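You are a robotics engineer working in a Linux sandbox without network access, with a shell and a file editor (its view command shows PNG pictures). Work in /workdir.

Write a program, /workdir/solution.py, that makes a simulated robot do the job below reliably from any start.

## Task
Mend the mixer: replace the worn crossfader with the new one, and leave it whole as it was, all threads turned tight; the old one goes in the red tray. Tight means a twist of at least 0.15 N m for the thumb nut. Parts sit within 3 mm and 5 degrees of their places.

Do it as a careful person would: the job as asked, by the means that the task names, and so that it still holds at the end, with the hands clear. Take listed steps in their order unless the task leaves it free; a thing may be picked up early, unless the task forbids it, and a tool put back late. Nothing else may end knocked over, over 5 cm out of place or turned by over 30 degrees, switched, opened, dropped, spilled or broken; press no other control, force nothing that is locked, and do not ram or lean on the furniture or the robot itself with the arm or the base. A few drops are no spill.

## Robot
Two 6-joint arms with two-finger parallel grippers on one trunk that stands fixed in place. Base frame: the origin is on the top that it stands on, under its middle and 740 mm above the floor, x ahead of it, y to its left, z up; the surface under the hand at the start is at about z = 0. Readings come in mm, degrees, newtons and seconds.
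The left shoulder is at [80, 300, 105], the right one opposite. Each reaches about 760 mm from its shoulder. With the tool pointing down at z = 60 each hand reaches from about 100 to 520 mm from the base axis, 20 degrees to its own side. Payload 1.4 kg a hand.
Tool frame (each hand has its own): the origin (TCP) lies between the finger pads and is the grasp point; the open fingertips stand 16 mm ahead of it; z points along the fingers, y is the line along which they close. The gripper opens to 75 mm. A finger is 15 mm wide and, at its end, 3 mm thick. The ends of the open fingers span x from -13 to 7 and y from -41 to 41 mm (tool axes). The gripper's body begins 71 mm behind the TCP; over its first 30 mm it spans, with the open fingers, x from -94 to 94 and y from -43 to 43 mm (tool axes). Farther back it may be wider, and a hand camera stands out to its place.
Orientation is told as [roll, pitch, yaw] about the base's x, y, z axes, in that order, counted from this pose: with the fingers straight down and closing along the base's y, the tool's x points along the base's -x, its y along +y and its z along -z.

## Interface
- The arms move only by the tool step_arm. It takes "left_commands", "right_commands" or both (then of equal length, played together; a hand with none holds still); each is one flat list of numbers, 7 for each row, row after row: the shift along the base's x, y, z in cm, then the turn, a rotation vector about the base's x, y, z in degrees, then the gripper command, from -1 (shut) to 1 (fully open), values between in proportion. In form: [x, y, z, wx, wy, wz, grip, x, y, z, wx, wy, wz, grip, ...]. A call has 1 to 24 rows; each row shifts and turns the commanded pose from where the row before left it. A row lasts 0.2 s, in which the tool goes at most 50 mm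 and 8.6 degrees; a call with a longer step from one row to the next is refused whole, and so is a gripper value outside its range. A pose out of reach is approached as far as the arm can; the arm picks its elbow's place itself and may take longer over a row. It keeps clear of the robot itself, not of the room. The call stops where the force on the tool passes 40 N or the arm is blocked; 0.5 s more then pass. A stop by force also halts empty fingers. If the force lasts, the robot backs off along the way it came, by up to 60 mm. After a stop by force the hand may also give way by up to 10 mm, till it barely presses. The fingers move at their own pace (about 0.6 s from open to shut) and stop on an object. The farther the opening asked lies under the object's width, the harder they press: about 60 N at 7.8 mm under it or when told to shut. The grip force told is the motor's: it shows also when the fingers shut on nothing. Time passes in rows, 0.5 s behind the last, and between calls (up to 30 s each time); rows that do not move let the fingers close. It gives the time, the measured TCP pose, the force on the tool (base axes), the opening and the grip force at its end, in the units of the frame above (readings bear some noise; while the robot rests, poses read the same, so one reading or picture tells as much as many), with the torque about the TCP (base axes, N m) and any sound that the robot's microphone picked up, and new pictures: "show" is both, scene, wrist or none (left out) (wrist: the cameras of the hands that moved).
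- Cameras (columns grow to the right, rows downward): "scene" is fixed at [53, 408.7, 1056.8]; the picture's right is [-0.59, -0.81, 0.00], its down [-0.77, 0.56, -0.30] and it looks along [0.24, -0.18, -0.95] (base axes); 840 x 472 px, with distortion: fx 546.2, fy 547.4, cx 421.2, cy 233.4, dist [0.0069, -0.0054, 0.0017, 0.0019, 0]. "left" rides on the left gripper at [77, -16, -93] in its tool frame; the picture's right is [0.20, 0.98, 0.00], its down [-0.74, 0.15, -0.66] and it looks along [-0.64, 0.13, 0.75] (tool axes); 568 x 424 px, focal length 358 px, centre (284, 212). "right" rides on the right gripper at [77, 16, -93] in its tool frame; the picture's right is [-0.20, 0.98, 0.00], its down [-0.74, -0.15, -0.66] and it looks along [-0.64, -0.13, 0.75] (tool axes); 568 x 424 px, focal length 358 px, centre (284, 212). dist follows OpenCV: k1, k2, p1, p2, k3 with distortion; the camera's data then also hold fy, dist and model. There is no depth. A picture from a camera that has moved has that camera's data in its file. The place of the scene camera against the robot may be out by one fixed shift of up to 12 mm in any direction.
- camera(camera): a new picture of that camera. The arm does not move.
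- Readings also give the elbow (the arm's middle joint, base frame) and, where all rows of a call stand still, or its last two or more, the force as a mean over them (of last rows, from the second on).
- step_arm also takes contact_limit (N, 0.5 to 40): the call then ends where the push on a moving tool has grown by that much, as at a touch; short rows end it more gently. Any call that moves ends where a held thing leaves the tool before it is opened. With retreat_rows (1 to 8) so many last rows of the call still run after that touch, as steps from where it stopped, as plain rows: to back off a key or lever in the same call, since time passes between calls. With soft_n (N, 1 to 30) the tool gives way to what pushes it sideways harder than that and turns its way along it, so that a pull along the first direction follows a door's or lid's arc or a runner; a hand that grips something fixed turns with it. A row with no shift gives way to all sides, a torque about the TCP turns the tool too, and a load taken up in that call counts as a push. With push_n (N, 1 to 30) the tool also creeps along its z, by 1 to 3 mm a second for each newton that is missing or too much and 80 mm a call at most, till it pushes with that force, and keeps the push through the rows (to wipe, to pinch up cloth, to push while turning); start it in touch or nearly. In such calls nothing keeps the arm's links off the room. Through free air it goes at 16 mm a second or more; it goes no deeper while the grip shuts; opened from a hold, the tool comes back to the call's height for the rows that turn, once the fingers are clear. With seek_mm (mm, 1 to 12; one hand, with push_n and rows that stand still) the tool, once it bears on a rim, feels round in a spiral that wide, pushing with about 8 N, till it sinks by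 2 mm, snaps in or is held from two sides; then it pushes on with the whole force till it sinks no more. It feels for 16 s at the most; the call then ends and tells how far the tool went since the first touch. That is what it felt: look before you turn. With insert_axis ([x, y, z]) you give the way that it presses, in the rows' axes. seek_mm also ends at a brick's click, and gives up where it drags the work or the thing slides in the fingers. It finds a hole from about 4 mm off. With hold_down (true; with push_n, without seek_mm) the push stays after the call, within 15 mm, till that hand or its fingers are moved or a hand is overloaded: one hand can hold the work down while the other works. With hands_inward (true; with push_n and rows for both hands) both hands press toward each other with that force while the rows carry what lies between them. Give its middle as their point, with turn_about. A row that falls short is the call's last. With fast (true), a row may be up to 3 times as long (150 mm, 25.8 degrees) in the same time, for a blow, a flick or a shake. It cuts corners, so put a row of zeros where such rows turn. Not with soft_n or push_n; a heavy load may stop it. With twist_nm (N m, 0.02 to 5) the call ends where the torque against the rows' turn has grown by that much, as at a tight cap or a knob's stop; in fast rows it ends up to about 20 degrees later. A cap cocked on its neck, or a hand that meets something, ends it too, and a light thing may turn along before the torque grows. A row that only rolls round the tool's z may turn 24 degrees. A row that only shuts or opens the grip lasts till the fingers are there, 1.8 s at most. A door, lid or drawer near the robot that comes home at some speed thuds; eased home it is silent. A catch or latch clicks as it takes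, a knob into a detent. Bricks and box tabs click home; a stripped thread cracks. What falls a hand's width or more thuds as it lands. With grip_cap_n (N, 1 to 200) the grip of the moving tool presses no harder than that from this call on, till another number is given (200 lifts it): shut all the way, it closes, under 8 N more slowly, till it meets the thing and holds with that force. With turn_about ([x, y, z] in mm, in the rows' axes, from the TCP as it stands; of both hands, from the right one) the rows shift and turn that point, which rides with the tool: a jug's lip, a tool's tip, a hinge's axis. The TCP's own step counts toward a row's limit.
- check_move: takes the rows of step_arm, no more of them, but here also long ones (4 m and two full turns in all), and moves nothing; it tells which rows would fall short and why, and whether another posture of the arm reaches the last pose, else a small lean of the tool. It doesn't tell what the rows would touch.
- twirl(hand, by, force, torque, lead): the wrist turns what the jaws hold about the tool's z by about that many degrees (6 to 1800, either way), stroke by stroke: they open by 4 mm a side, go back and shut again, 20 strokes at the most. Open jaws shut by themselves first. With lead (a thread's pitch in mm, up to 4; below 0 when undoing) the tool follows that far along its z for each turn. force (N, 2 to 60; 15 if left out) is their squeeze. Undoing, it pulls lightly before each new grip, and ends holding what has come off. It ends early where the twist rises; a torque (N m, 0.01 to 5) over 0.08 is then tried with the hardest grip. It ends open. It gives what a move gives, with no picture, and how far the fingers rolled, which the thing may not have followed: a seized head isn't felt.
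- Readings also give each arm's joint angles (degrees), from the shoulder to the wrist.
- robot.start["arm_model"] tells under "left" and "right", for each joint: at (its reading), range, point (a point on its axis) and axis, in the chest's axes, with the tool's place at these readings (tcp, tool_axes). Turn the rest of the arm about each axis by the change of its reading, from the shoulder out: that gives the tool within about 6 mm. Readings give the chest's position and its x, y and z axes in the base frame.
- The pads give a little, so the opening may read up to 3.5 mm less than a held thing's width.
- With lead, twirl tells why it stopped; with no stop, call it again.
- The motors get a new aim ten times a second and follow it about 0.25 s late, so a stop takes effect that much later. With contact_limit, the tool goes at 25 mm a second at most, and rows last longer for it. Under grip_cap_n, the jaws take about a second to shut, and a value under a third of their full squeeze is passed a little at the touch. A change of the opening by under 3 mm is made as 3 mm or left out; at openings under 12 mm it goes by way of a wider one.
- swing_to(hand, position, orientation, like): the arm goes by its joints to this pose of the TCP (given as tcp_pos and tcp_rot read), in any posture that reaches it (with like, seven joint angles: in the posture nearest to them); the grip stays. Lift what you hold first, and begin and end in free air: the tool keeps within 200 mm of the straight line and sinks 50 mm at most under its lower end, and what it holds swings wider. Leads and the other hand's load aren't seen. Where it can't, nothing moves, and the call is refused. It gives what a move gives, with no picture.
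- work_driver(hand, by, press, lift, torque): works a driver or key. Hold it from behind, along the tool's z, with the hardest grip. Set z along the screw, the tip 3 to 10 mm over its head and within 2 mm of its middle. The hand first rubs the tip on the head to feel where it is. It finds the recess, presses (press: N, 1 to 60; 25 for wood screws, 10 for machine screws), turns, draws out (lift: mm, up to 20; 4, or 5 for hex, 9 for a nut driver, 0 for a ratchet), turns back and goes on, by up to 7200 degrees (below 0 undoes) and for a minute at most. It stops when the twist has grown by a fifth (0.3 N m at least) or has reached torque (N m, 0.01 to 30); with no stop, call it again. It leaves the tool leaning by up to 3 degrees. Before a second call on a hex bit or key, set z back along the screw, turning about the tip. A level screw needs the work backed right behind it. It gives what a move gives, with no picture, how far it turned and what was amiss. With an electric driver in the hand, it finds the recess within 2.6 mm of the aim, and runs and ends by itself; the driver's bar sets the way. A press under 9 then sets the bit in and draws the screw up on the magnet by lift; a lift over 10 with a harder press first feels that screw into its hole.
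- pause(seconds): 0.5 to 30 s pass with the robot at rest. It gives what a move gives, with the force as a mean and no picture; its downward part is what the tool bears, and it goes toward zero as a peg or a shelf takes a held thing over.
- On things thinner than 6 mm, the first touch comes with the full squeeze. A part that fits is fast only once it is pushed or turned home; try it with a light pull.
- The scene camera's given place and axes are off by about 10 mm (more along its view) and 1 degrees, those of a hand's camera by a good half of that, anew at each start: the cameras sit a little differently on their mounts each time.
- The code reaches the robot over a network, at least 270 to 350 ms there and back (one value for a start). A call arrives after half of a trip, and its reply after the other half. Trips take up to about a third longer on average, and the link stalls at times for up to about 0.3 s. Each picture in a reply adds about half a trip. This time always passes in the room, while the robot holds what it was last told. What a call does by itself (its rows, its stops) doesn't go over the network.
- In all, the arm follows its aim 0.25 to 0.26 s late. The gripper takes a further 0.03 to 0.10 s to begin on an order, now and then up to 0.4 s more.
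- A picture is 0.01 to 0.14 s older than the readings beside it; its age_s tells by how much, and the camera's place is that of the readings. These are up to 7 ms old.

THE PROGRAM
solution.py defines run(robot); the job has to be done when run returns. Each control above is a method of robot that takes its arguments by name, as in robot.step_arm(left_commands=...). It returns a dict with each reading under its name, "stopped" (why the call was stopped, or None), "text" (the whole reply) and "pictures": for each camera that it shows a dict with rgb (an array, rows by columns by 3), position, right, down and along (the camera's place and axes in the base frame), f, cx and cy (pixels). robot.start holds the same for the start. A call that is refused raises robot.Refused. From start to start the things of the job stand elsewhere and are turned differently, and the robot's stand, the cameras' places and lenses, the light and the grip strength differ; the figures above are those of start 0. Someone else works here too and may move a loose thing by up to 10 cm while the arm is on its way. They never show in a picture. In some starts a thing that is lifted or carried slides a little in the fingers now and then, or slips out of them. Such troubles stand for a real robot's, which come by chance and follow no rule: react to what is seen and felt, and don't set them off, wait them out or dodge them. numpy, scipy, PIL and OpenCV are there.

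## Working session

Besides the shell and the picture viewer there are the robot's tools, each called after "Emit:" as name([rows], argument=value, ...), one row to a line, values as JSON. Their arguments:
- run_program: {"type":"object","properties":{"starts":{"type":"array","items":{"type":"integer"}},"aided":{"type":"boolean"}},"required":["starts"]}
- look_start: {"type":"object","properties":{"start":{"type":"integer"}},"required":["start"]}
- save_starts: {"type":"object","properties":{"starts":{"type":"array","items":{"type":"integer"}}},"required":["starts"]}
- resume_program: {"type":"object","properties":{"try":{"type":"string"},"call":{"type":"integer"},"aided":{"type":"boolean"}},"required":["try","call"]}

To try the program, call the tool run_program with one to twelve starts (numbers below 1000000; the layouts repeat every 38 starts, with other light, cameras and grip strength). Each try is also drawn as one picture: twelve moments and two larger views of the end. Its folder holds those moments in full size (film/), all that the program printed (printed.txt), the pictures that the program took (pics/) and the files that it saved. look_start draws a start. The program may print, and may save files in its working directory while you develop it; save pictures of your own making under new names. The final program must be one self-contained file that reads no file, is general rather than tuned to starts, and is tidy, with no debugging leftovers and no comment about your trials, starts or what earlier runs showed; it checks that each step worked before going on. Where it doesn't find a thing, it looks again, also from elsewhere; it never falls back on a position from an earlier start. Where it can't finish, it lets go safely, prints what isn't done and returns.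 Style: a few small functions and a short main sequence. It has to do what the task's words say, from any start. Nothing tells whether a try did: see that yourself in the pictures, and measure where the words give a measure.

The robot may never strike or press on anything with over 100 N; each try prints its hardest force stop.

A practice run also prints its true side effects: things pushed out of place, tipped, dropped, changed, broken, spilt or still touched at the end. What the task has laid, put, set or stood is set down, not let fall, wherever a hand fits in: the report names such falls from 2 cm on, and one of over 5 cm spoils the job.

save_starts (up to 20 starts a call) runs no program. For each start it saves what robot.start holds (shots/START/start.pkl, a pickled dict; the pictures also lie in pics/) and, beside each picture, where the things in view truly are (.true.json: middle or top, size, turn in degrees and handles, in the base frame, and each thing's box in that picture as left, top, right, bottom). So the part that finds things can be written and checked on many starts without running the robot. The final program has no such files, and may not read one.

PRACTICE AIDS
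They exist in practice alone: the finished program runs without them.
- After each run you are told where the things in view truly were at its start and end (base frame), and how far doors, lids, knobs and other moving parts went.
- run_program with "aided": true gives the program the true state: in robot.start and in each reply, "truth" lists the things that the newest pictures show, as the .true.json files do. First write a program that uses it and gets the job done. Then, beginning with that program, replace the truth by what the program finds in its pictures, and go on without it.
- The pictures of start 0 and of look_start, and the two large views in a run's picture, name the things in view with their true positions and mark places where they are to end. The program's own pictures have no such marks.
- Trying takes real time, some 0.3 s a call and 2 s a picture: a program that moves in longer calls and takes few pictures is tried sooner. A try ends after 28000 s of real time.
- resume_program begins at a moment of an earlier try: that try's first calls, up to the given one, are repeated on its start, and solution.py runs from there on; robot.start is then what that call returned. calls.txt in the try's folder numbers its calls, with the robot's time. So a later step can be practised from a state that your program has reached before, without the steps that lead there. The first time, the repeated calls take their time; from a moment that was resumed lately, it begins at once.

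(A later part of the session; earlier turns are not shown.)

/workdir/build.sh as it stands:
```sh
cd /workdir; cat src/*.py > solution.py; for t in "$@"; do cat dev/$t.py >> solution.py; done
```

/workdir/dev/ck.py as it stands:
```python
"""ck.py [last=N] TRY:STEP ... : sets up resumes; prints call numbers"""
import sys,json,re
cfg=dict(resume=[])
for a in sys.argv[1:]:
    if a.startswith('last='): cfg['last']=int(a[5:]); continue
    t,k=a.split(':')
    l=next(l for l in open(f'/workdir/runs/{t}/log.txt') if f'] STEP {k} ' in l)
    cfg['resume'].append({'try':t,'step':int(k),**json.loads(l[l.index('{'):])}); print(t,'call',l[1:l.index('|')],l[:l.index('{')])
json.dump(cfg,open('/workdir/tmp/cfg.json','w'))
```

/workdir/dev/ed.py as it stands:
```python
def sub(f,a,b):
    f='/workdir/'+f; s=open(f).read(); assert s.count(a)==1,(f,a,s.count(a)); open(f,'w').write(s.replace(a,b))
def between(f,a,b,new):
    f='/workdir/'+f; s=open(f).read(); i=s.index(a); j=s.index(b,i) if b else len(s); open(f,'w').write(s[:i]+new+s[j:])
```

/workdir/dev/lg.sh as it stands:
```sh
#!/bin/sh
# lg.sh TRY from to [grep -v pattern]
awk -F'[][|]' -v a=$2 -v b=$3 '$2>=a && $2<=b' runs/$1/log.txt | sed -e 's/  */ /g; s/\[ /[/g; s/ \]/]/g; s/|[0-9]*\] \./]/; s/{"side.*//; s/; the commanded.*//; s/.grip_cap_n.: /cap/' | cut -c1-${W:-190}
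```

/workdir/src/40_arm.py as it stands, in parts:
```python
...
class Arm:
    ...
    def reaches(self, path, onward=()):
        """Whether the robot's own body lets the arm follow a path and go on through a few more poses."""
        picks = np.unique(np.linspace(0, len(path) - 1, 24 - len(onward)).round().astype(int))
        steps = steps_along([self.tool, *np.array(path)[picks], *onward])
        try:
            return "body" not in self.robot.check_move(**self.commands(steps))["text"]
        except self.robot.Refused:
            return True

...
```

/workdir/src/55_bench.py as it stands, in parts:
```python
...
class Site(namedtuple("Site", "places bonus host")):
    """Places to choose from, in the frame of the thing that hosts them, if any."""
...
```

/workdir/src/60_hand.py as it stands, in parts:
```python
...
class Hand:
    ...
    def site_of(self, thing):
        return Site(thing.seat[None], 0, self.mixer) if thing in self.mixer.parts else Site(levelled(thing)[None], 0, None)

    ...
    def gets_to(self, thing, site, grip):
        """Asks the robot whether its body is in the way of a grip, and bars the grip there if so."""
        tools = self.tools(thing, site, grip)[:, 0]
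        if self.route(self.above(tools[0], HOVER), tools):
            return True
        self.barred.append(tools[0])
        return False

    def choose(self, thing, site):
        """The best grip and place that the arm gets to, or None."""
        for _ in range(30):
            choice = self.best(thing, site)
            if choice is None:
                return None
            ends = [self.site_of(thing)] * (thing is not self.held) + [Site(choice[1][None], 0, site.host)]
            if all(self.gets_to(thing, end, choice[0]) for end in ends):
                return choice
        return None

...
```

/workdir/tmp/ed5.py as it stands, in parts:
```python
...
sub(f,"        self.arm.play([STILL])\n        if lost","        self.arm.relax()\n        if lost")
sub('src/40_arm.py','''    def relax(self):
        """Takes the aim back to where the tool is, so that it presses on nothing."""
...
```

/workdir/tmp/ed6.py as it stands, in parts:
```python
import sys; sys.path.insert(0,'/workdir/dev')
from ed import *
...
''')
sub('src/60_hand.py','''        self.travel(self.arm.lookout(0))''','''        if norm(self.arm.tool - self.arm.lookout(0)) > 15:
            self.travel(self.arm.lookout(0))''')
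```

```bash
cd /workdir && W=260 sh dev/lg.sh 027_start31 20 200 | head -70; echo; W=260 sh dev/lg.sh 027_start0 20 200 | head -90
```

```text
[20|78] check left hand would fall short: row 15, 16 (row 15: the arm would meet the other arm; short by 29.0 mm and 2.0 degrees; another posture of the arm reaches
[22|78] check right hand would fall short: row 22, 23, 24 (row 22: the arm would meet the robot's body; short by 3.0 mm and 0.0 degrees; no clear posture reaches th
[23|78] check right hand would fall short: row 23, 24 (row 23: the arm would meet the robot's body; short by 49.0 mm and 0.0 degrees; no clear posture reaches the l
[24|78] check right hand would fall short: row 23, 24 (row 23: the arm would meet the robot's body; short by 45.0 mm and 0.0 degrees; no clear posture reaches the l
[25|78] check right hand would fall short: row 23, 24 (row 23: the arm would meet the robot's body; short by 43.0 mm and 1.0 degrees; no clear posture reaches the l
[26|78] check right hand would fall short: row 19, 20, 21, 22, 23, 24 (row 19: the arm would meet the robot's body; short by 13.0 mm and 3.0 degrees; no clear postu
[27|78] check right hand would fall short: row 18, 19, 20, 21, 22, 23, 24 (row 18: the arm would meet the robot's body; short by 14.0 mm and 3.0 degrees; no clear p
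[28|78] check right hand would fall short: row 24 (row 24: the arm would meet the robot's body; short by 34.0 mm and 0.0 degrees; no clear posture reaches the last 
[29|78] check right hand would fall short: row 24 (row 24: the arm would meet the robot's body; short by 33.0 mm and 0.0 degrees; no clear posture reaches the last 
[30|78] check right hand would fall short: row 24 (row 24: the arm would meet the robot's body; short by 35.0 mm and 0.0 degrees; no clear posture reaches the last 
[31|78] check right hand would fall short: row 24 (row 24: the arm would meet the robot's body; short by 35.0 mm and 0.0 degrees; no clear posture reaches the last 
[32|78] check right hand would fall short: row 18, 19, 20, 21, 22, 23, 24 (row 18: the arm would meet the robot's body; short by 30.0 mm and 8.0 degrees; no clear p
[33|78] check right hand would fall short: row 17, 18, 19, 20, 21, 22, 23, 24 (row 17: the arm would meet the robot's body; short by 10.0 mm and 3.0 degrees; no cle
[35|78] check right hand would fall short: row 18, 19, 20, 21, 22, 23, 24 (row 18: the arm would meet the robot's body; short by 14.0 mm and 3.0 degrees; another po
[36|78] check right hand would fall short: row 18, 19, 20, 21, 22, 23, 24 (row 18: the arm would meet the robot's body; short by 22.0 mm and 4.0 degrees; another po
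[37|78] check right hand would fall short: row 11, 12, 13, 14, 15, 16, 17, 18, 19, 20, 21, 22, 23, 24 (row 11: the arm would meet the other arm; short by 14.0 mm an
[40|78] check left hand would fall short: row 15, 16 (row 15: the arm would meet the other arm; short by 29.0 mm and 2.0 degrees; another posture of the arm reaches
[41|78] plan new crossfader w21.4 lean20 to [302.8 269.4 10.] roll -22->-19
[42|78] check left hand would fall short: row 15, 16, 17, 18 (row 15: the arm would meet the other arm; short by 7.0 mm and 0.0 degrees; another posture of the arm 
[43] l 24 d [-157.3 -327.1 -73.] [-15.7 -7.6 -25.] -> [53. -136.5 170.9] [0.2 -16.7 -70.7] gap 39.0 F [1. -0.7 -0.9] Tz -0.02 [('left hand out of reach, approached as far as the arm can', 'row 15 (row 15: the arm would meet the other arm; short by 4.0 mm and 0
[43|111] PRINT Moving the new crossfader: a pose is out of reach.
[44] l 1 d [-0.4 -0.5 -1.8] [0.1 -0. -0.5] -> [52.4 -138.3 169.2] [0.1 -16.8 -71.1] gap 39.0 F [0.5 5.8 -3.5] Tz -0.02 
[45] l 2 d [0. 0. 5.] [-0. -0. -0.] -> [52.7 -138.4 169.2] [0.1 -16.8 -71.1] gap 39.0 F [0.3 2.4 -1.2] Tz -0.01 PIC [('left hand out of reach, approached as far as the arm can', 'row 1 (row 1: the arm would meet the other arm; short by 5.0 mm and 0.0 degrees)'
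[45|114] PRINT stand_up new crossfader: a pose is out of reach; trying again
[46] l 1 d [-0.4 -0.5 -1.8] [0.1 -0. -0.5] -> [52.7 -138.4 169.1] [0.1 -16.8 -71.1] gap 39.0 F [0.1 2.5 -0.2] Tz 0.02 
[47] l 2 d [0. 0. 5.] [-0. -0. -0.] -> [52.7 -138.4 169.2] [0.1 -16.8 -71.1] gap 39.0 F [0. 0.8 -0.8] Tz -0.01 PIC [('left hand out of reach, approached as far as the arm can', 'row 1 (row 1: the arm would meet the other arm; short by 6.0 mm and 0.0 degrees)')
[47|116] PRINT Not done: a pose is out of reach.
[48] l 2 d [0. 0. 5.] [-0. -0. -0.] -> [52.7 -138.4 169.1] [0.1 -16.8 -71.1] gap 39.0 F [0.5 0.5 -0.6] Tz 0.02 PIC [('left hand out of reach, approached as far as the arm can', 'row 1 (row 1: the arm would meet the other arm; short by 5.0 mm and 0.0 degrees)')
[48|117] CRASH Traceback (most recent call last):
[48|117] END cpu 41

[23|78] plan new crossfader w21.4 lean10 to [114.5 90.5 10.] roll 33->-38
[25] l 22 d [19.6 104.6 -74.1] [-5.8 -8.1 -9.8] -> [263.5 261.8 76.6] [1.4 -9.6 -47.7] gap 39.0 F [0.8 -0.6 0.3] Tz 0.0 PIC 
[25|109] find new crossfader 1 (array([248.1, 264. , 7.4]), -47)
[25|109] locate new crossfader at [248.1 264. 7.4] up [-0. -1. 0.] hd -47 truth [([262.0, 275.0, 10.0], 133.0)]
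[26] l 13 d [-0.9 2. -33.7] [-0.6 0.3 0.3] -> [261.5 264.2 42.7] [0.6 -9.5 -47.3] gap 39.0 F [-0.2 -0.2 -0.4] Tz -0.02 PIC 
[26|114] track new crossfader False q=0.04 moved [-1.1 -0.2 -0.2 -0. -0. -0.3] merit=0.01 miss [-13.4 -0.2 -35.3]
[26|114] PRINT Moving the new crossfader: the new crossfader is not where it was.
[27] l 1 d [0. 0. 0.] [0. -0. -0.] -> [261.5 264.2 42.7] [0.6 -9.5 -47.3] gap 39.0 F [-0.3 -0.2 -0.3] Tz -0.02 
[28] l 6 d [0. 0. 50.] [-0. -0. -0.] -> [260.7 264.6 90.] [0.5 -9.4 -47.2] gap 39.0 F [0.4 0.2 -0.3] Tz -0.01 PIC 
[32|117] plan new crossfader w21.4 lean10 to [114.5 90.5 10.] roll 33->-38
[34] l 17 d [5. -3.6 -11.7] [-0.1 -0.5 -0.] -> [267. 260.2 81.2] [1.1 -10.2 -47.2] gap 39.0 F [-0.5 0.8 0.2] Tz 0.0 PIC 
[34|142] find new crossfader 1 (array([294.8, 234. , 5.9]), -47)
[34|142] locate new crossfader at [294.8 234. 5.9] up [-0. -1. -0.] hd -47 truth [([308.0, 245.0, 10.0], 133.0)]
[36|142] plan new crossfader w21.4 lean20 to [114.5 70.5 10.] roll 32->-44
[38] l 18 d [43.7 -27.2 -5.4] [-7.9 -5.5 -0.2] -> [310.9 234.1 75.6] [-0.3 -19.6 -47.1] gap 39.0 F [-0.5 -0.2 -0.6] Tz -0.01 PIC 
[38|149] find new crossfader 1 (array([293.8, 234.4, 7.4]), -47)
[38|149] locate new crossfader at [293.8 234.4 7.4] up [0. -1. 0.] hd -47 truth [([308.0, 245.0, 10.0], 133.0)]
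[39] l 13 d [-7.3 5.5 -34.5] [0.2 -0.9 0.1] -> [303.8 239.5 40.5] [0.6 -20. -47.3] gap 39.0 F [0.2 -1.2 -0.6] Tz 0.01 PIC 
[39|153] track new crossfader True q=0.40 moved [0.9 -1.3 0. -0.1 0.5 0.3] merit=0.63 miss [-9.1 -6.3 -33.]
[40] l 13 d [6.8 -7.2 -23.] [-0.2 0.5 0.3] -> [310.4 231.8 18.1] [0.2 -19.8 -47.] gap 39.0 F [1. 0.8 0.8] Tz 0.01 PIC 
[40|157] track new crossfader True q=0.38 moved [0.4 -0.5 0.3 0.1 0.5 0.4] merit=0.70 miss [-15.3 0.8 -10.4]
[41] l 1 d [0. 0. 0.] [0. 0. 0.] -> [310.4 231.9 18.1] [0.2 -19.8 -47.] gap 21.1 F [0.5 0.7 0.2] Tz -0.01 {cap200} 
[42] l 5 d [0. 0. 45.] [-0. -0. 0.] -> [309.4 231.9 59.2] [-0.2 -19.4 -46.8] gap 21.1 F [0.2 0.3 -1.9] Tz 0.0 
[43|160] plan new crossfader w21.4 lean20 to [114.5 70.5 10.] roll 32->-44
[45] l 24 d [-174. -149.2 90.8] [10.4 17.3 -24.7] -> [137.9 82.8 154.] [-0.1 -0.5 -70.9] gap 21.1 F [0.7 0.1 0.8] Tz -0.02 
[46] l 24 d [-5.9 -8.2 -79.5] [-17.2 -13.5 40.] -> [130.6 75.8 73.5] [0.4 -20.6 -30.3] gap 21.1 F [-0.7 -0.6 -0.9] Tz -0.01 PIC 
[46|173] inspect new crossfader q=0.50 moved [-0.4 0.6 -0.5 -0.4 -0.2 -0.5]
[47] l 12 d [-0.6 -1.9 -34.5] [0.2 0.5 0.6] -> [129.3 73. 39.6] [0.1 -20.1 -29.5] gap 21.1 F [0. 0.4 -0.7] Tz -0.03 
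[48] l 1 d [0. 0. -5.] [0. 0. -0.] -> [129.2 72.8 36.2] [0. -20.1 -29.5] gap 21.1 F [-0.6 -0.7 0.4] Tz -0.03 
[49] l 1 d [0. 0. -5.] [0.1 -0. 0.] -> [129.3 72.7 31.2] [0.1 -20. -29.5] gap 21.1 F [-0.2 0.1 1.2] Tz -0.01 
[50] l 1 d [0. 0. -5.] [-0. -0.1 0.] -> [129.5 72.4 26.3] [0. -20.3 -29.4] gap 21.1 F [-0.5 0.6 -0.5] Tz -0.04 
[51] l 1 d [0. 0. -5.] [0.1 0.1 -0.1] -> [129.2 72.3 22.3] [-0.1 -20.4 -29.4] gap 21.1 F [-0.3 0. 2.8] Tz -0.02 
[52] l 1 d [0. 0. -5.] [0.2 0.1 -0.] -> [129.6 72.3 22.1] [0. -20.4 -29.4] gap 21.1 F [-1.4 3. 5.9] Tz 0.05 
[53] l 1 d [0. 0. -5.] [0.2 0.2 -0.1] -> [131.4 69.6 21.6] [-0.2 -21.1 -29.4] gap 21.1 F [-1.4 1. 12.3] Tz 0.0 
[54] l 2 d [2.1 -3.4 9.] [-1.3 -1. 0.1] -> [131.9 69.7 22.] [-0.2 -21.2 -29.4] gap 21.1 F [0.8 0.1 2.8] Tz 0.01 
[55] l 1 d [0. 0. 0.] [0. 0. 0.] -> [132.1 69.6 21.3] [-0.3 -21.2 -29.3] gap 39.0 F [-0.3 -0.4 1.] Tz 0.03 
[56] l 6 d [0. 0. 50.] [0. 0. 0.] -> [132.3 68.6 67.1] [-0.1 -21. -29.5] gap 39.0 F [0.7 0.2 -0.7] Tz -0.02 PIC 
[56|187] track new crossfader True q=0.49 moved [-0.2 0.6 1.1 0.9 0.2 -0.] merit=0.82 miss [-15.9 -1.9 -55.2]
[60|187] plan new crossfader w7.8 lean37 to [160. -40. 1.4] roll -90->1
[62] l 24 d [1.7 32.5 55.4] [-15.9 57.4 78.] -> [134.7 101.3 125.6] [-3.4 33.6 54.1] gap 26.0 F [-0.2 -1.1 0.4] Tz -0.02 
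[63] l 14 d [2.3 0.3 -40.1] [-1. 2.8 3.7] -> [134.5 102.6 84.3] [-0.4 36.5 59.9] gap 26.0 F [-0.5 -0.1 -0.3] Tz 0.01 PIC 
[63|220] find new crossfader 1 (array([112.8, 66.6, 5.3]), -30)
[63|220] locate new crossfader at [112.8 66.6 5.3] up [-0. -1. 0.] hd -30 truth [([122.0, 83.0, 10.0], 150.0)]
[64] l 15 d [5.9 11.3 -48.1] [0.4 0.4 -0.2] -> [140.8 114.1 36.5] [0. 36.3 59.8] gap 26.0 F [-0.3 0.6 0.1] Tz -0.02 PIC 
[64|224] track new crossfader True q=0.61 moved [-0.3 -1.3 -0.2 0.4 -0.3 0.2] merit=0.93 miss [-28.3 -48.8 -31.4]
[65] l 13 d [-8.4 -14.2 -20.3] [0.5 -0.1 0.3] -> [133.5 99.9 16.6] [0.3 35.7 60.4] gap 26.0 F [0.2 -0.5 -0.5] Tz 0.04 PIC 
[65|228] track new crossfader True q=0.50 moved [1.1 -0.4 2. 0.6 0.4 -0.] merit=0.89 miss [-19.9 -35. -9.5]
[66] l 11 d [0.1 -0.6 1.8] [0.5 0.4 -0.1] -> [133.1 99.4 18.2] [1.1 35.6 60.8] gap 26.0 F [0.9 -0.9 -1.] Tz 0.02 PIC 
[66|232] track new crossfader True q=0.51 moved [-0.2 -0.3 -0.2 0.5 0.5 -0.1] merit=0.89 miss [-19.7 -34.8 -11.3]
[67] l 1 d [0. 0. 0.] [0. 0. 0.] -> [133. 99.4 18.2] [1.1 35.6 60.8] gap 7.0 F [0.1 0.6 0.] Tz 0.01 {cap200} 
[68] l 5 d [0. 0. 45.] [0. 0. 0.] -> [131.7 100.1 61.] [1.5 35.6 61.1] gap 7.0 F [0.2 0. -1.4] Tz 0.03 
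[69|235] plan new crossfader w7.8 lean37 to [160. -40. 1.4] roll -93->1
[71] l 24 d [23.1 -81.6 63.8] [-14.9 -72.6 -82.8] -> [156.1 21.5 124.] [-23.2 -25.6 -36.7] gap 7.0 F [-0.9 1.2 -2.7] Tz 0.02 
[72] l 18 d [4. -54.3 -32.1] [-4.6 -26.2 -24.3] -> [160.3 -35.7 92.5] [0. -44.2 -75.4] gap 7.0 F [1.5 0.9 0.3] Tz 0.0 PIC 
[72|246] inspect new crossfader q=0.73 moved [0.3 -1.1 0.1 0.8 0. 0.1]
[73] l 12 d [-1.8 1. -31.9] [-1.2 -0.1 0.3] -> [157.5 -34.5 61.3] [-0.3 -45.4 -75.] gap 7.0 F [-0.2 -0.7 -0.9] Tz 0.0 
[74] l 1 d [0. 0. -5.] [0. -0. 0.] -> [157.7 -35.8 58.5] [-0.3 -45.6 -75.] gap 7.0 F [0.4 0.4 1.3] Tz 0.01 
[75] l 1 d [0. 0. -5.] [0.2 0. -0.] -> [157.2 -35.1 53.1] [-0.3 -45.5 -75.] gap 7.0 F [-0.4 0.5 -0.1] Tz 0.0 
[76] l 1 d [0. 0. -5.] [0.1 0. -0.] -> [156.9 -35.3 47.4] [-0.2 -45.4 -75.] gap 7.0 F [1. -0.6 1.] Tz -0.03 
[77] l 1 d [0. 0. -5.] [-0. 0.1 -0.1] -> [158. -36.3 43.9] [-0.3 -45.7 -74.9] gap 7.0 F [0.7 -1.7 0.3] Tz 0.0 
[78] l 1 d [0. 0. -5.] [0.2 0.1 -0.1] -> [158.8 -38.8 43.4] [-0.3 -46.4 -74.9] gap 7.0 F [-0.1 -0.5 2.] Tz 0.04 
[79] l 1 d [0. 0. -5.] [0.8 0.2 -0.1] -> [159.4 -42.3 43.1] [-0.7 -46.9 -74.7] gap 7.0 F [0. 2.1 3.] Tz 0.01 
[80] l 2 d [1.9 -7.8 8.8] [-2.7 -0.5 0.2] -> [159.6 -43.6 43.1] [-0.9 -47.3 -74.7] gap 7.0 F [-0.9 1. 0.7] Tz 0.0 
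[81] l 1 d [0. 0. 0.] [0. 0. 0.] -> [159.8 -43.5 43.1] [-0.9 -47.2 -74.7] gap 26.0 F [0.3 0.3 0.7] Tz 0.0 
[82] l 6 d [0. 0. 50.] [0. -0. 0.] -> [161.2 -43.1 88.6] [-0.9 -46.9 -74.6] gap 26.0 F [-0.4 -0.2 -1.1] Tz 0.0 PIC 
[82|261] track new crossfader True q=0.56 moved [0. 1.3 -0.5 -4.3 -0.9 -0.4] merit=0.91 miss [-0.1 -5.9 -87.]
[84|261] STEP 1 pull_off left cap 
[86|261] plan left cap w23.4 lean10 to [340. 260. 0.] roll 34->-22
[88] l 24 d [229.7 116.6 53.3] [35.1 10.9 7.3] -> [390.4 72. 144.4] [0.1 -10.2 -69.8] gap 41.0 F [2.1 -1.1 1.6] Tz 0.05 
[89] l 4 d [-1.1 0.2 -0.3] [0.5 0.1 0.2] -> [389.2 72.7 144.9] [0.2 -9.8 -69.8] gap 41.0 F [0.4 0.6 -0.2] Tz 0.03 PIC 
[89|273] track left cap True q=0.75 moved [-0. -1.2 1. -0.1 0.1 0.3] merit=0.95 miss [1.4 -2.5 -83.2]
[90] l 14 d [-0.8 3.7 -37.8] [0.3 0.5 0.3] -> [388.4 76.4 105.2] [-0.3 -9.4 -69.4] gap 41.0 F [0.9 0.1 1.1] Tz 0.04 PIC 
[90|277] track left cap True q=0.78 moved [0.5 -1.1 0.1 -0.1 -0.1 -0.1] merit=0.96 miss [2.7 -7.3 -43.4]
[91] l 12 d [1.8 -4.9 -22.6] [-0. -0.2 -0.1] -> [389.8 72.3 84.3] [-0.1 -9.5 -69.5] gap 41.0 F [-0.7 0.7 0.9] Tz -0.02 PIC 
[91|281] track left cap True q=0.73 moved [0. -0.4 0.1 0. 0.1 0.] merit=0.96 miss [1.3 -3.6 -22.4]
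[92] l 11 d [0.5 -1.2 -1.6] [0. 0.1 -0.] -> [391.1 70.5 82.7] [-0.1 -9.6 -69.5] gap 41.0 F [-0.3 0. 0.4] Tz 0.03 PIC 
[92|284] track left cap True q=0.73 moved [0.2 0.1 -0.1 -0.1 -0.1 0.] merit=0.96 miss [0.2 -1.8 -20.8]
[93] l 1 d [0. 0. 0.] [0. 0. 0.] -> [390.7 70.4 82.7] [-0.2 -9.6 -69.4] gap 23.4 F [-0.5 -0.6 -0.8] Tz 0.02 {cap200} 
[94] l 1 d [0. 0. 8.] [-0. -0. 0.] -> [390.6 70.4 83.] [-0.4 -9.4 -69.4] gap 23.4 F [-3.1 2.1 -6.7] Tz 0.03 
[95] l 1 d [0. 0. 8.] [-0.1 -0.2 0.] -> [390.5 70.4 83.6] [-1. -8.4 -69.4] gap 23.4 F [-3.4 3.2 -11.1] Tz -0.01 
[96] l 1 d [0. 0. 8.] [-0.7 -0.9 0.1] -> [390.8 70.6 84.] [-0.9 -8.5 -69.3] gap 23.4 F [-2.4 0.4 -10.8] Tz 0.11 
[97] l 1 d [0. 0. 8.] [-0.6 -0.8 0.] -> [390. 69.9 84.6] [-0.8 -8.7 -68.6] gap 23.5 F [6.1 -3.6 -8.8] Tz 0.11 
[98] l 1 d [0. 0. 8.] [-0.5 -0.7 -0.6] -> [390.4 70.5 85.1] [-0.8 -8.8 -68.7] gap 23.5 F [6.9 -4.5 -11.7] Tz 0.25 
[99] l 1 d [0. 0. 8.] [-0.4 -0.7 -0.5] -> [389.8 70.9 84.8] [-0.9 -8.6 -68.9] gap 23.5 F [-0.9 1.3 -18.6] Tz 0.23 
[100] l 1 d [0. 0. 8.] [-0.6 -0.8 -0.3] -> [390.1 70.8 134.8] [3. -13.7 -70.7] gap 23.8 F [-3.1 3.4 -1.2] Tz 0.0 HEARD pop 
[100|293] CRASH Traceback (most recent call last):
[100|293] END cpu 92
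```

```bash
cd /workdir && cat > tmp/ed40.py <<'EOF'
import sys; sys.path.insert(0,'/workdir/dev')
from ed import *
sub('src/40_arm.py','''        """Whether the robot's own body lets the arm follow a path and go on through a few more poses."""''','''        """Whether the rest of the robot lets the arm follow a path and go on through a few more poses."""''')
sub('src/40_arm.py','return "body" not in self.robot','return "would meet" not in self.robot')
sub('src/60_hand.py','''            ends = [self.site_of(thing)] * (thing is not self.held) + [Site(choice[1][None], 0, site.host)]
            if all(self.gets_to(thing, end, choice[0]) for end in ends):
                return choice
''','''            grip, goal = choice[0], Site(choice[1][None], 0, site.host)
            if (thing is self.held or self.gets_to(thing, self.site_of(thing), grip)) and self.gets_to(thing, goal, grip):
                return choice
''')
EOF
python3 tmp/ed40.py && sh build.sh rec && python3 dev/ck.py 027_start0:1 027_start1:1 027_start12:1 027_start24:1 027_start37:1; grep -h "would" runs/*/log.txt | sed -e 's/.*row [0-9]*: //; s/;.*//' | sort | uniq -c
```

```text
027_start0 call 84 [84|261] STEP 1 pull_off left cap 
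027_start1 call 82 [82|248] STEP 1 pull_off left cap 
027_start12 call 74 [74|223] STEP 1 pull_off left cap 
027_start24 call 56 [56|174] STEP 1 pull_off left cap 
027_start37 call 104 [104|194] STEP 1 pull_off left cap 
     10 the arm would meet the other arm
     62 the arm would meet the robot's body
```

Emit:
run_program(starts=[0,1,12,24,31,37], aided=true)

```text
start 0: the program ran to its end; ended at 2145 s after 721 calls; force stops 0; side effects: none; picture: runs/028_start0/film.png
truly, at the start (base frame, mm): scratch mixer middle [370.0, 19.0, 38.0], turned -159.0 degrees; face plate middle [343.0, 90.0, 69.0], turned -159.0 degrees; thumb nut middle [407.0, 163.0, 69.0], turned -159.0 degrees; black fader cap middle [390.0, 68.0, 72.0], turned -159.0 degrees; thumb nut middle [247.0, 104.0, 69.0], turned -159.0 degrees; black fader cap middle [323.0, 42.0, 72.0], turned -159.0 degrees; red fader cap middle [332.0, 120.0, 72.0], turned -159.0 degrees; worn crossfader middle [332.0, 120.0, 54.0], turned -159.0 degrees; scrap tray top [396.0, 368.0, 4.0], turned -51.0 degrees; cable tie tub middle [460.0, -346.0, 56.0], turned -135.0 degrees; red tray middle [396.0, 368.0, 13.0], turned -51.0 degrees; jack packet middle [368.0, -424.0, 20.0], turned -128.0 degrees; contact cleaner tin middle [283.0, -509.0, 70.0], turned -135.0 degrees; leaflet middle [716.0, 250.0, 133.0], turned -120.0 degrees
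truly, at the end (base frame, mm): scratch mixer middle [370.0, 19.0, 38.0], turned -159.0 degrees; face plate middle [343.0, 90.0, 69.0], turned -159.0 degrees; new crossfader middle [332.0, 119.0, 54.0], turned -159.0 degrees; thumb nut middle [406.0, 163.0, 69.0], turned -81.0 degrees; black fader cap middle [390.0, 67.0, 72.0], turned -159.0 degrees; thumb nut middle [247.0, 104.0, 69.0], turned 69.0 degrees; black fader cap middle [323.0, 42.0, 72.0], turned -160.0 degrees; red fader cap middle [332.0, 119.0, 72.0], turned -160.0 degrees; worn crossfader middle [395.0, 369.0, 23.0], turned 130.0 degrees; scrap tray top [396.0, 368.0, 4.0], turned -51.0 degrees; contact cleaner tin middle [283.0, -509.0, 70.0], turned -135.0 degrees; jack packet middle [368.0, -424.0, 20.0], turned -128.0 degrees; red tray middle [396.0, 368.0, 13.0], turned -51.0 degrees; cable tie tub middle [460.0, -346.0, 56.0], turned -135.0 degrees
unscrew right nut: the fingers lost the right nut; trying again
screw_on left nut: the left nut is not where it was; trying again
screw_on left nut: the left nut is not where it was; trying again
The mixer is mended.

start 1: the program ran to its end; ended at 1319 s after 462 calls; force stops 1, the hardest at 42 N; side effects: none; picture: runs/028_start1/film.png
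truly, at the start (base frame, mm): scratch mixer middle [295.0, 89.0, 38.0], turned -139.0 degrees; face plate middle [246.0, 145.0, 69.0], turned -139.0 degrees; new crossfader middle [125.0, -33.0, 10.0], turned -70.0 degrees; black fader cap middle [297.0, 141.0, 72.0], turned -139.0 degrees; thumb nut middle [151.0, 125.0, 69.0], turned -139.0 degrees; black fader cap middle [243.0, 94.0, 72.0], turned -139.0 degrees; red fader cap middle [225.0, 169.0, 72.0], turned -139.0 degrees; scrap tray top [395.0, 347.0, 4.0], turned 151.0 degrees; red tray middle [395.0, 347.0, 13.0], turned 151.0 degrees; cable tie tub middle [389.0, -346.0, 56.0], turned -135.0 degrees; jack packet middle [297.0, -424.0, 20.0], turned -128.0 degrees; leaflet middle [718.0, 267.0, 133.0], turned -156.0 degrees; contact cleaner tin middle [212.0, -509.0, 70.0], turned -135.0 degrees
truly, at the end (base frame, mm): scratch mixer middle [287.0, 98.0, 38.0], turned -138.0 degrees; face plate middle [236.0, 154.0, 69.0], turned -138.0 degrees; new crossfader middle [215.0, 178.0, 54.0], turned 42.0 degrees; thumb nut middle [-168.0, 93.0, 8.0], turned -141.0 degrees; black fader cap middle [206.0, 426.0, 9.0], turned 105.0 degrees; black fader cap middle [265.0, 469.0, 9.0], turned -162.0 degrees; red fader cap middle [-107.0, 172.0, 9.0], turned 135.0 degrees; worn crossfader middle [405.0, 343.0, 23.0], turned 151.0 degrees; scrap tray top [395.0, 347.0, 4.0], turned 151.0 degrees; jack packet middle [297.0, -424.0, 20.0], turned -128.0 degrees; contact cleaner tin middle [212.0, -509.0, 70.0], turned -135.0 degrees; cable tie tub middle [389.0, -346.0, 56.0], turned -135.0 degrees; red tray middle [395.0, 347.0, 13.0], turned 151.0 degrees
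press_on new crossfader: stopped in row 1 (left hand): the force on the tool passed its limit at 42 N (the readings are from after the stop); the commanded pose is now the measured one; trying again
lay_on face plate: a pose is out of reach; trying again
screw_on left nut: the fingers do not get around the left nut; trying again
screw_on left nut: the fingers do not get around the left nut; trying again
screw_on left nut: the fingers do not get around the left nut; trying again
Not done: the fingers do not get around the left nut.

start 12: the program ran to its end; ended at 5404 s after 1217 calls; force stops 1, the hardest at 40 N; side effects: none; picture: runs/028_start12/film.png
truly, at the start (base frame, mm): scratch mixer middle [341.0, 231.0, 38.0], turned -129.0 degrees; face plate middle [283.0, 278.0, 69.0], turned -129.0 degrees; thumb nut middle [300.0, 374.0, 69.0], turned -129.0 degrees; black fader cap middle [334.0, 283.0, 72.0], turned -129.0 degrees; thumb nut middle [193.0, 241.0, 69.0], turned -129.0 degrees; black fader cap middle [289.0, 227.0, 72.0], turned -129.0 degrees; red fader cap middle [258.0, 298.0, 72.0], turned -129.0 degrees; worn crossfader middle [258.0, 298.0, 54.0], turned -129.0 degrees; scrap tray top [518.0, 388.0, 4.0], turned -143.0 degrees; cable tie tub middle [460.0, -346.0, 56.0], turned -135.0 degrees; jack packet middle [368.0, -424.0, 20.0], turned -128.0 degrees; red tray middle [518.0, 388.0, 13.0], turned -143.0 degrees; contact cleaner tin middle [283.0, -509.0, 70.0], turned -135.0 degrees; leaflet middle [796.0, 317.0, 133.0], turned -153.0 degrees
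truly, at the end (base frame, mm): scratch mixer middle [341.0, 229.0, 38.0], turned -128.0 degrees; face plate middle [282.0, 275.0, 69.0], turned -129.0 degrees; new crossfader middle [257.0, 296.0, 54.0], turned 52.0 degrees; thumb nut middle [275.0, 334.0, 69.0], turned 137.0 degrees; black fader cap middle [247.0, 454.0, 9.0], turned -45.0 degrees; thumb nut middle [397.0, -11.0, 8.0], turned 141.0 degrees; black fader cap middle [305.0, 476.0, 9.0], turned -75.0 degrees; red fader cap middle [267.0, 534.0, 9.0], turned -46.0 degrees; worn crossfader middle [507.0, 383.0, 23.0], turned 82.0 degrees; scrap tray top [518.0, 388.0, 4.0], turned -143.0 degrees; contact cleaner tin middle [283.0, -509.0, 70.0], turned -135.0 degrees; jack packet middle [368.0, -424.0, 20.0], turned -128.0 degrees; cable tie tub middle [460.0, -346.0, 56.0], turned -135.0 degrees; red tray middle [518.0, 388.0, 13.0], turned -143.0 degrees
unscrew right nut: the right nut is not where it was; trying again
unscrew right nut: the fingers do not get around the right nut; trying again
unscrew right nut: stopped in row 4 (left hand): the force on the tool passed its limit at 40 N (the readings are from after the stop); the commanded pose is now the measured one; trying again
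screw_on left nut: the left nut does not get tight; trying again
screw_on left nut: the left nut does not get tight; trying again
screw_on left nut: the left nut does not get tight; trying again
Not done: the left nut does not get tight.

start 24: the program ran to its end; ended at 2494 s after 821 calls; force stops 0; side effects: none; picture: runs/028_start24/film.png
truly, at the start (base frame, mm): scratch mixer middle [408.0, -188.0, 38.0], turned -38.0 degrees; face plate middle [363.0, -247.0, 69.0], turned -38.0 degrees; new crossfader middle [483.0, -421.0, 10.0], turned -36.0 degrees; thumb nut middle [267.0, -233.0, 69.0], turned -38.0 degrees; black fader cap middle [357.0, -196.0, 72.0], turned -38.0 degrees; thumb nut middle [401.0, -336.0, 69.0], turned -38.0 degrees; black fader cap middle [414.0, -240.0, 72.0], turned -38.0 degrees; red fader cap middle [343.0, -273.0, 72.0], turned -38.0 degrees; worn crossfader middle [343.0, -273.0, 54.0], turned -38.0 degrees; scrap tray top [243.0, 17.0, 4.0], turned -68.0 degrees; leaflet middle [466.0, 242.0, 133.0], turned -47.0 degrees; red tray middle [243.0, 17.0, 13.0], turned -68.0 degrees
truly, at the end (base frame, mm): scratch mixer middle [408.0, -188.0, 38.0], turned -38.0 degrees; face plate middle [366.0, -521.0, 11.0], turned -41.0 degrees; new crossfader middle [343.0, -273.0, 54.0], turned -38.0 degrees; thumb nut middle [334.0, 70.0, 8.0], turned -43.0 degrees; black fader cap middle [258.0, -387.0, 9.0], turned -147.0 degrees; thumb nut middle [0.0, -146.0, 8.0], turned 148.0 degrees; black fader cap middle [111.0, -9.0, 9.0], turned 2.0 degrees; red fader cap middle [72.0, -108.0, 9.0], turned -58.0 degrees; worn crossfader middle [241.0, 18.0, 23.0], turned 112.0 degrees; scrap tray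 top [243.0, 17.0, 4.0], turned -68.0 degrees; leaflet middle [466.0, 242.0, 133.0], turned -47.0 degrees; red tray middle [243.0, 17.0, 13.0], turned -68.0 degrees
Moving the new crossfader: the new crossfader is not where it was.
lay_on face plate: the face plate does not go onto its seat; trying again
lay_on face plate: the face plate does not go onto its seat; trying again
lay_on face plate: the face plate does not go onto its seat; trying again
Not done: the face plate does not go onto its seat.

start 31: the program ran to its end; ended at 822 s after 162 calls; force stops 0; side effects: none; picture: runs/028_start31/film.png
truly, at the start (base frame, mm): scratch mixer middle [240.0, 23.0, 38.0], turned 172.0 degrees; face plate middle [249.0, 97.0, 69.0], turned 172.0 degrees; new crossfader middle [25.0, -137.0, 10.0], turned 107.0 degrees; thumb nut middle [340.0, 133.0, 69.0], turned 172.0 degrees; black fader cap middle [280.0, 56.0, 72.0], turned 172.0 degrees; thumb nut middle [171.0, 155.0, 69.0], turned 172.0 degrees; black fader cap middle [209.0, 65.0, 72.0], turned 172.0 degrees; red fader cap middle [254.0, 129.0, 72.0], turned 172.0 degrees; scrap tray top [482.0, 111.0, 4.0], turned -162.0 degrees; red tray middle [482.0, 111.0, 13.0], turned -162.0 degrees; leaflet middle [611.0, -208.0, 133.0], turned 166.0 degrees
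truly, at the end (base frame, mm): scratch mixer middle [240.0, 23.0, 38.0], turned 172.0 degrees; face plate middle [249.0, 97.0, 69.0], turned 172.0 degrees; new crossfader middle [303.0, 288.0, 10.0], turned -167.0 degrees; thumb nut middle [340.0, 133.0, 69.0], turned 172.0 degrees; black fader cap middle [280.0, 56.0, 72.0], turned 172.0 degrees; thumb nut middle [171.0, 155.0, 69.0], turned 172.0 degrees; black fader cap middle [209.0, 65.0, 72.0], turned 172.0 degrees; red fader cap middle [254.0, 129.0, 72.0], turned 172.0 degrees; worn crossfader middle [254.0, 129.0, 54.0], turned 172.0 degrees; scrap tray top [482.0, 111.0, 4.0], turned -162.0 degrees; cable tie tub middle [-70.0, -420.0, 56.0], turned 180.0 degrees; red tray middle [482.0, 111.0, 13.0], turned -162.0 degrees
Moving the new crossfader: there is no way to move the new crossfader.
Moving the new crossfader: there is no way to move the new crossfader.
Moving the new crossfader: there is no way to move the new crossfader.
Moving the new crossfader: there is no way to move the new crossfader.
Moving the new crossfader: there is no way to move the new crossfader.
Moving the new crossfader: there is no way to move the new crossfader.
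Moving the new crossfader: there is no way to move the new crossfader.
stand_up new crossfader: the new crossfader does not stand; trying again
Moving the new crossfader: there is no way to move the new crossfader.
Moving the new crossfader: there is no way to move the new crossfader.
Moving the new crossfader: there is no way to move the new crossfader.
Moving the new crossfader: there is no way to move the new crossfader.
Moving the new crossfader: there is no way to move the new crossfader.
Moving the new crossfader: there is no way to move the new crossfader.
Moving the new crossfader: there is no way to move the new crossfader.
Moving the new crossfader: there is no way to move the new crossfader.
stand_up new crossfader: the new crossfader does not stand; trying again
Moving the new crossfader: there is no way to move the new crossfader.
Moving the new crossfader: there is no way to move the new crossfader.
Moving the new crossfader: there is no way to move the new crossfader.
Moving the new crossfader: there is no way to move the new crossfader.
Moving the new crossfader: there is no way to move the new crossfader.
Moving the new crossfader: there is no way to move the new crossfader.
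Moving the new crossfader: there is no way to move the new crossfader.
Moving the new crossfader: there is no way to move the new crossfader.
stand_up new crossfader: the new crossfader does not stand; trying again
Moving the new crossfader: there is no way to move the new crossfader.
Moving the new crossfader: there is no way to move the new crossfader.
Moving the new crossfader: there is no way to move the new crossfader.
Moving the new crossfader: there is no way to move the new crossfader.
Moving the new crossfader: there is no way to move the new crossfader.
Moving the new crossfader: there is no way to move the new crossfader.
Moving the new crossfader: there is no way to move the new crossfader.
Moving the new crossfader: there is no way to move the new crossfader.
Not done: the new crossfader does not stand.

start 37: the program ran to its end; ended at 2329 s after 810 calls; force stops 0; side effects: scratch plate is still touched; picture: runs/028_start37/film.png
truly, at the start (base frame, mm): scratch mixer middle [368.0, -209.0, 38.0], turned 128.0 degrees; face plate middle [427.0, -163.0, 69.0], turned 128.0 degrees; new crossfader middle [-9.0, -195.0, 10.0], turned -117.0 degrees; thumb nut middle [516.0, -202.0, 69.0], turned 128.0 degrees; black fader cap middle [420.0, -214.0, 72.0], turned 128.0 degrees; thumb nut middle [412.0, -67.0, 69.0], turned 128.0 degrees; black fader cap middle [376.0, -157.0, 72.0], turned 128.0 degrees; red fader cap middle [452.0, -144.0, 72.0], turned 128.0 degrees; worn crossfader middle [452.0, -144.0, 54.0], turned 128.0 degrees; scrap tray top [417.0, -571.0, 4.0], turned 157.0 degrees; red tray middle [417.0, -571.0, 13.0], turned 157.0 degrees
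truly, at the end (base frame, mm): scratch mixer middle [369.0, -210.0, 38.0], turned 127.0 degrees; face plate middle [253.0, -471.0, 160.0], turned -6.0 degrees; new crossfader middle [454.0, -145.0, 54.0], turned 127.0 degrees; black fader cap middle [167.0, -111.0, 9.0], turned 106.0 degrees; black fader cap middle [421.0, -414.0, 9.0], turned 61.0 degrees; red fader cap middle [324.0, 11.0, 9.0], turned 136.0 degrees; worn crossfader middle [427.0, -579.0, 23.0], turned 157.0 degrees; scrap tray top [417.0, -571.0, 4.0], turned 157.0 degrees; red tray middle [417.0, -571.0, 13.0], turned 157.0 degrees; leaflet middle [263.0, -766.0, 133.0], turned 142.0 degrees
lay_on face plate: the face plate does not go onto its seat; trying again
lay_on face plate: the face plate does not go onto its seat; trying again
lay_on face plate: the face plate does not go onto its seat; trying again
Not done: the face plate does not go onto its seat.
^^^^^^
  File "solution.py", line 1103, in set_down
    thing, place = self.held, self.carry(site)
                              ~~~~~~~~~~^^^^^^
  File "solution.py", line 1084, in carry
    self.travel(self.above(old @ place @ inv(self.in_hand), 50))
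    ~~~~~~~~~~~^^^^^^^^^^^^^^^^^^^^^^^^^^^^^^^^^^^^^^^^^^^^^^^^^
  File "solution.py", line 954, in travel
    self.arm.follow(path, look=True, settle=True)
    ~~~~~~~~~~~~~~~^^^^^^^^^^^^^^^^^^^^^^^^^^^^^^
  File "solution.py", line 523, in follow
    self.run(steps + [STILL] * look, look)
    ~~~~~~~~^^^^^^^^^^^^^^^^^^^^^^^^^^^^^^
  File "solution.py", line 511, in run
    raise Trouble(self.hitch)
<run_path>.Trouble: a pose is out of reach
```

```bash
cd /workdir; for s in 0 1 12 24 31 37; do echo == $s; grep -E "STEP|PRINT|END" runs/028_start$s/log.txt | sed -e 's/{"side.*//' | cut -c1-110 | awk '{printf "%s ; ", $0} END {print ""}' | sed -e 's/STEP //g' | cut -c1-1500; done
```

```text
== 0
[19|80] 0 stand_up new crossfader  ; [73|230] 1 pull_off left cap  ; [104|296] 2 pull_off right cap  ; [132|353] 3 pull_off red cap  ; [158|402] 4 unscrew left nut  ; [215|618] 5 unscrew right nut  ; [245|749] PRINT unscrew right nut: the fingers lost the right nut; trying again ; [293|901] 6 lift_off face plate  ; [322|965] 7 scrap worn crossfader  ; [346|1010] 8 press_on new crossfader  ; [370|1068] 9 lay_on face plate  ; [391|1126] 10 screw_on left nut  ; [398|1144] PRINT screw_on left nut: the left nut is not where it was; trying again ; [406|1162] PRINT screw_on left nut: the left nut is not where it was; trying again ; [504|1510] 11 screw_on right nut  ; [594|1848] 12 press_on left cap  ; [629|1928] 13 press_on right cap  ; [665|2010] 14 press_on red cap  ; [718|2137] PRINT The mixer is mended. ; [721|2145] END cpu 154 ; 
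== 1
[19|80] 0 stand_up new crossfader  ; [81|251] 1 pull_off left cap  ; [109|314] 2 pull_off right cap  ; [135|370] 3 pull_off red cap  ; [158|422] 4 unscrew left nut  ; [217|656] 5 unscrew right nut  ; [277|890] 6 lift_off face plate  ; [304|948] 7 scrap worn crossfader  ; [329|997] 8 press_on new crossfader  ; [367|1081] PRINT press_on new crossfader: stopped in row 1 (left hand): the force on the tool passed its limit ; [385|1118] 9 lay_on face plate  ; [399|1154] PRINT lay_on face plate: a pose is out of reach; trying again ; [413|1188] 10 screw_on left nut  ; [424|1221] PRINT screw_on left nut: the fingers do not get around the left nut; trying again ; [435|1248] PRINT screw_on left nut: the fingers do not get around the left nut; trying again ; [446|1275] PRINT screw_on left nut: the fingers do not get around the left nut; trying again ; [457|1302] PRINT Not done: the fingers do not get around the left nut. ; [462|1319] END cpu 133 ; 
== 12
[18|76] 0 stand_up new crossfader  ; [74|228] 1 pull_off left cap  ; [100|279] 2 pull_off right cap  ; [127|329] 3 pull_off red cap  ; [151|378] 4 unscrew left nut  ; [211|614] 5 unscrew right nut  ; [221|656] PRINT unscrew right nut: the right nut is not where it was; trying again ; [235|706] PRINT unscrew right nut: the fingers do not get around the right nut; trying again ; [244|734] PRINT unscrew right nut: stopped in row 4 (left hand): the force on the tool passed its limit at 40  ; [304|967] 6 lift_off face plate  ; [332|1023] 7 scrap worn crossfader  ; [359|1080] 8 press_on new crossfader  ; [390|1158] 9 lay_on face plate  ; [423|1252] 10 screw_on left nut  ; [637|2339] PRINT screw_on left nut: the left nut does not get tight; trying again ; [831|3366] PRINT screw_on left nut: the left nut does not get tight; trying again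 ; [1024|4384] PRINT screw_on left nut: the left nut does not get tight; trying again ; [1213|5392] PRINT Not done: the left nut does not get tight. ; [1217|5403] END cpu 209 ; 
== 24
[19|79] 0 stand_up new crossfader  ; [31|123] PRINT Moving the new crossfader: the new crossfader is not where it was. ; [73|222] 1 pull_off left cap  ; [98|274] 2 pull_off right cap  ; [125|327] 3 pull_off red cap  ; [153|382] 4 unscrew left nut  ; [212|614] 5 unscrew right nut  ; [270|850] 6 lift_off face plate  ; [302|910] 7 scrap worn crossfader  ; [333|973] 8 press_on new crossfader  ; [364|1049] 9 lay_on face plate  ; [484|1434] PRINT lay_on face plate: the face plate does not go onto its seat; trying again ; [591|1782] PRINT lay_on face plate: the face plate does not go onto its seat; trying again ; [692|2107] PRINT lay_on face plate: the face plate does not go onto its seat; trying again ; [799|2453] PRINT Not done: the face plate does not go onto its seat. ; [821|2494] END cpu 210 ; 
== 31
[19|79] 0 stand_up new crossfader  ; [90|209] PRINT Moving the new crossfader: there is no way to move the new crossfader. ; [92|213] PRINT Moving the new crossfader: there is no way to move the new crossfader. ; [94|232] PRINT Moving the new crossfader: there is no way to move the new crossfader. ; [96|249] PRINT Moving the new crossfader: there is no way to move the new crossfader. ; [98|266] PRINT Moving the new crossfader: there is no way to move the new crossfader. ; [100|284] PRINT Moving the new crossfader: there is no way to move the new crossfader. ; [102|305] PRINT Moving the new crossfader: there is no way to move the new crossfader. ; [104|326] PRINT stand_up new crossfader: the new crossfader does not stand; trying again ; [106|328] PRINT Moving the new crossfader: there is no way to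 move the new crossfader. ; [108|346] PRINT Moving the new crossfader: there is no way to move the new crossfader. ; [110|364] PRINT Moving the new crossfader: there is no way to move the new crossfader. ; [112|385] PRINT Moving the new crossfader: there is no way to move the new crossfader. ; [114|406] PRINT Moving the new crossfader: there is no way to move the new crossfader. ; [116|428] PRINT Moving the new crossfader: there is no way to move the new crossfader. ; [118|450] PRINT Moving the new crossfader: there is no way to move the new crossfader. ; [120|469] PRINT Moving the new crossfader: there is no way to move the new crossfader. ; [122|488] PRINT stand_up new crossfader: t
== 37
[19|77] 0 stand_up new crossfader  ; [106|198] 1 pull_off left cap  ; [135|263] 2 pull_off right cap  ; [163|322] 3 pull_off red cap  ; [193|386] 4 unscrew left nut  ; [251|614] 5 unscrew right nut  ; [309|844] 6 lift_off face plate  ; [336|902] 7 scrap worn crossfader  ; [365|952] 8 press_on new crossfader  ; [392|1020] 9 lay_on face plate  ; [503|1366] PRINT lay_on face plate: the face plate does not go onto its seat; trying again ; [605|1686] PRINT lay_on face plate: the face plate does not go onto its seat; trying again ; [703|1991] PRINT lay_on face plate: the face plate does not go onto its seat; trying again ; [806|2315] PRINT Not done: the face plate does not go onto its seat. ; [810|2329] END cpu 166 ; 
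```

```bash
cd /workdir && for s in 0 1 12 24 31 37; do echo $s $(stat -c %y runs/028_start$s/ck00.pkl | cut -c12-19) $(stat -c %y runs/028_start$s/log.txt | cut -c12-19) $(stat -c %y runs/028_start$s/film.png | cut -c12-19) $(ls runs/028_start$s/pics | wc -l); done; stat -c %y solution.py; ls -l --time-style=full-iso runs/028_start0/ck*.pkl | awk '{print $7, $9}' | cut -c1-8,19-; df -h /workdir | tail -1; du -sh runs
```

```text
0 11:46:51 12:22:09 00:00:00 412
1 11:47:02 12:05:20 00:00:00 274
12 11:46:48 13:36:39 00:00:00 702
24 11:46:55 12:34:09 00:00:00 598
31 11:47:02 12:02:39 00:00:00 128
37 11:47:02 12:23:54 00:00:00 528
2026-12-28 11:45:11.446764435 +0000
11:46:51 runs/028_start0/ck00.pkl
11:49:53 runs/028_start0/ck01.pkl
11:50:49 runs/028_start0/ck02.pkl
11:51:47 runs/028_start0/ck03.pkl
11:52:36 runs/028_start0/ck04.pkl
11:56:20 runs/028_start0/ck05.pkl
12:00:35 runs/028_start0/ck06.pkl
12:01:22 runs/028_start0/ck07.pkl
12:01:51 runs/028_start0/ck08.pkl
12:02:35 runs/028_start0/ck09.pkl
12:03:19 runs/028_start0/ck10.pkl
12:09:18 runs/028_start0/ck11.pkl
12:15:21 runs/028_start0/ck12.pkl
12:17:15 runs/028_start0/ck13.pkl
12:19:00 runs/028_start0/ck14.pkl
/dev/vda        252G  4.6G   77G   6% /
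3.0G	runs
```

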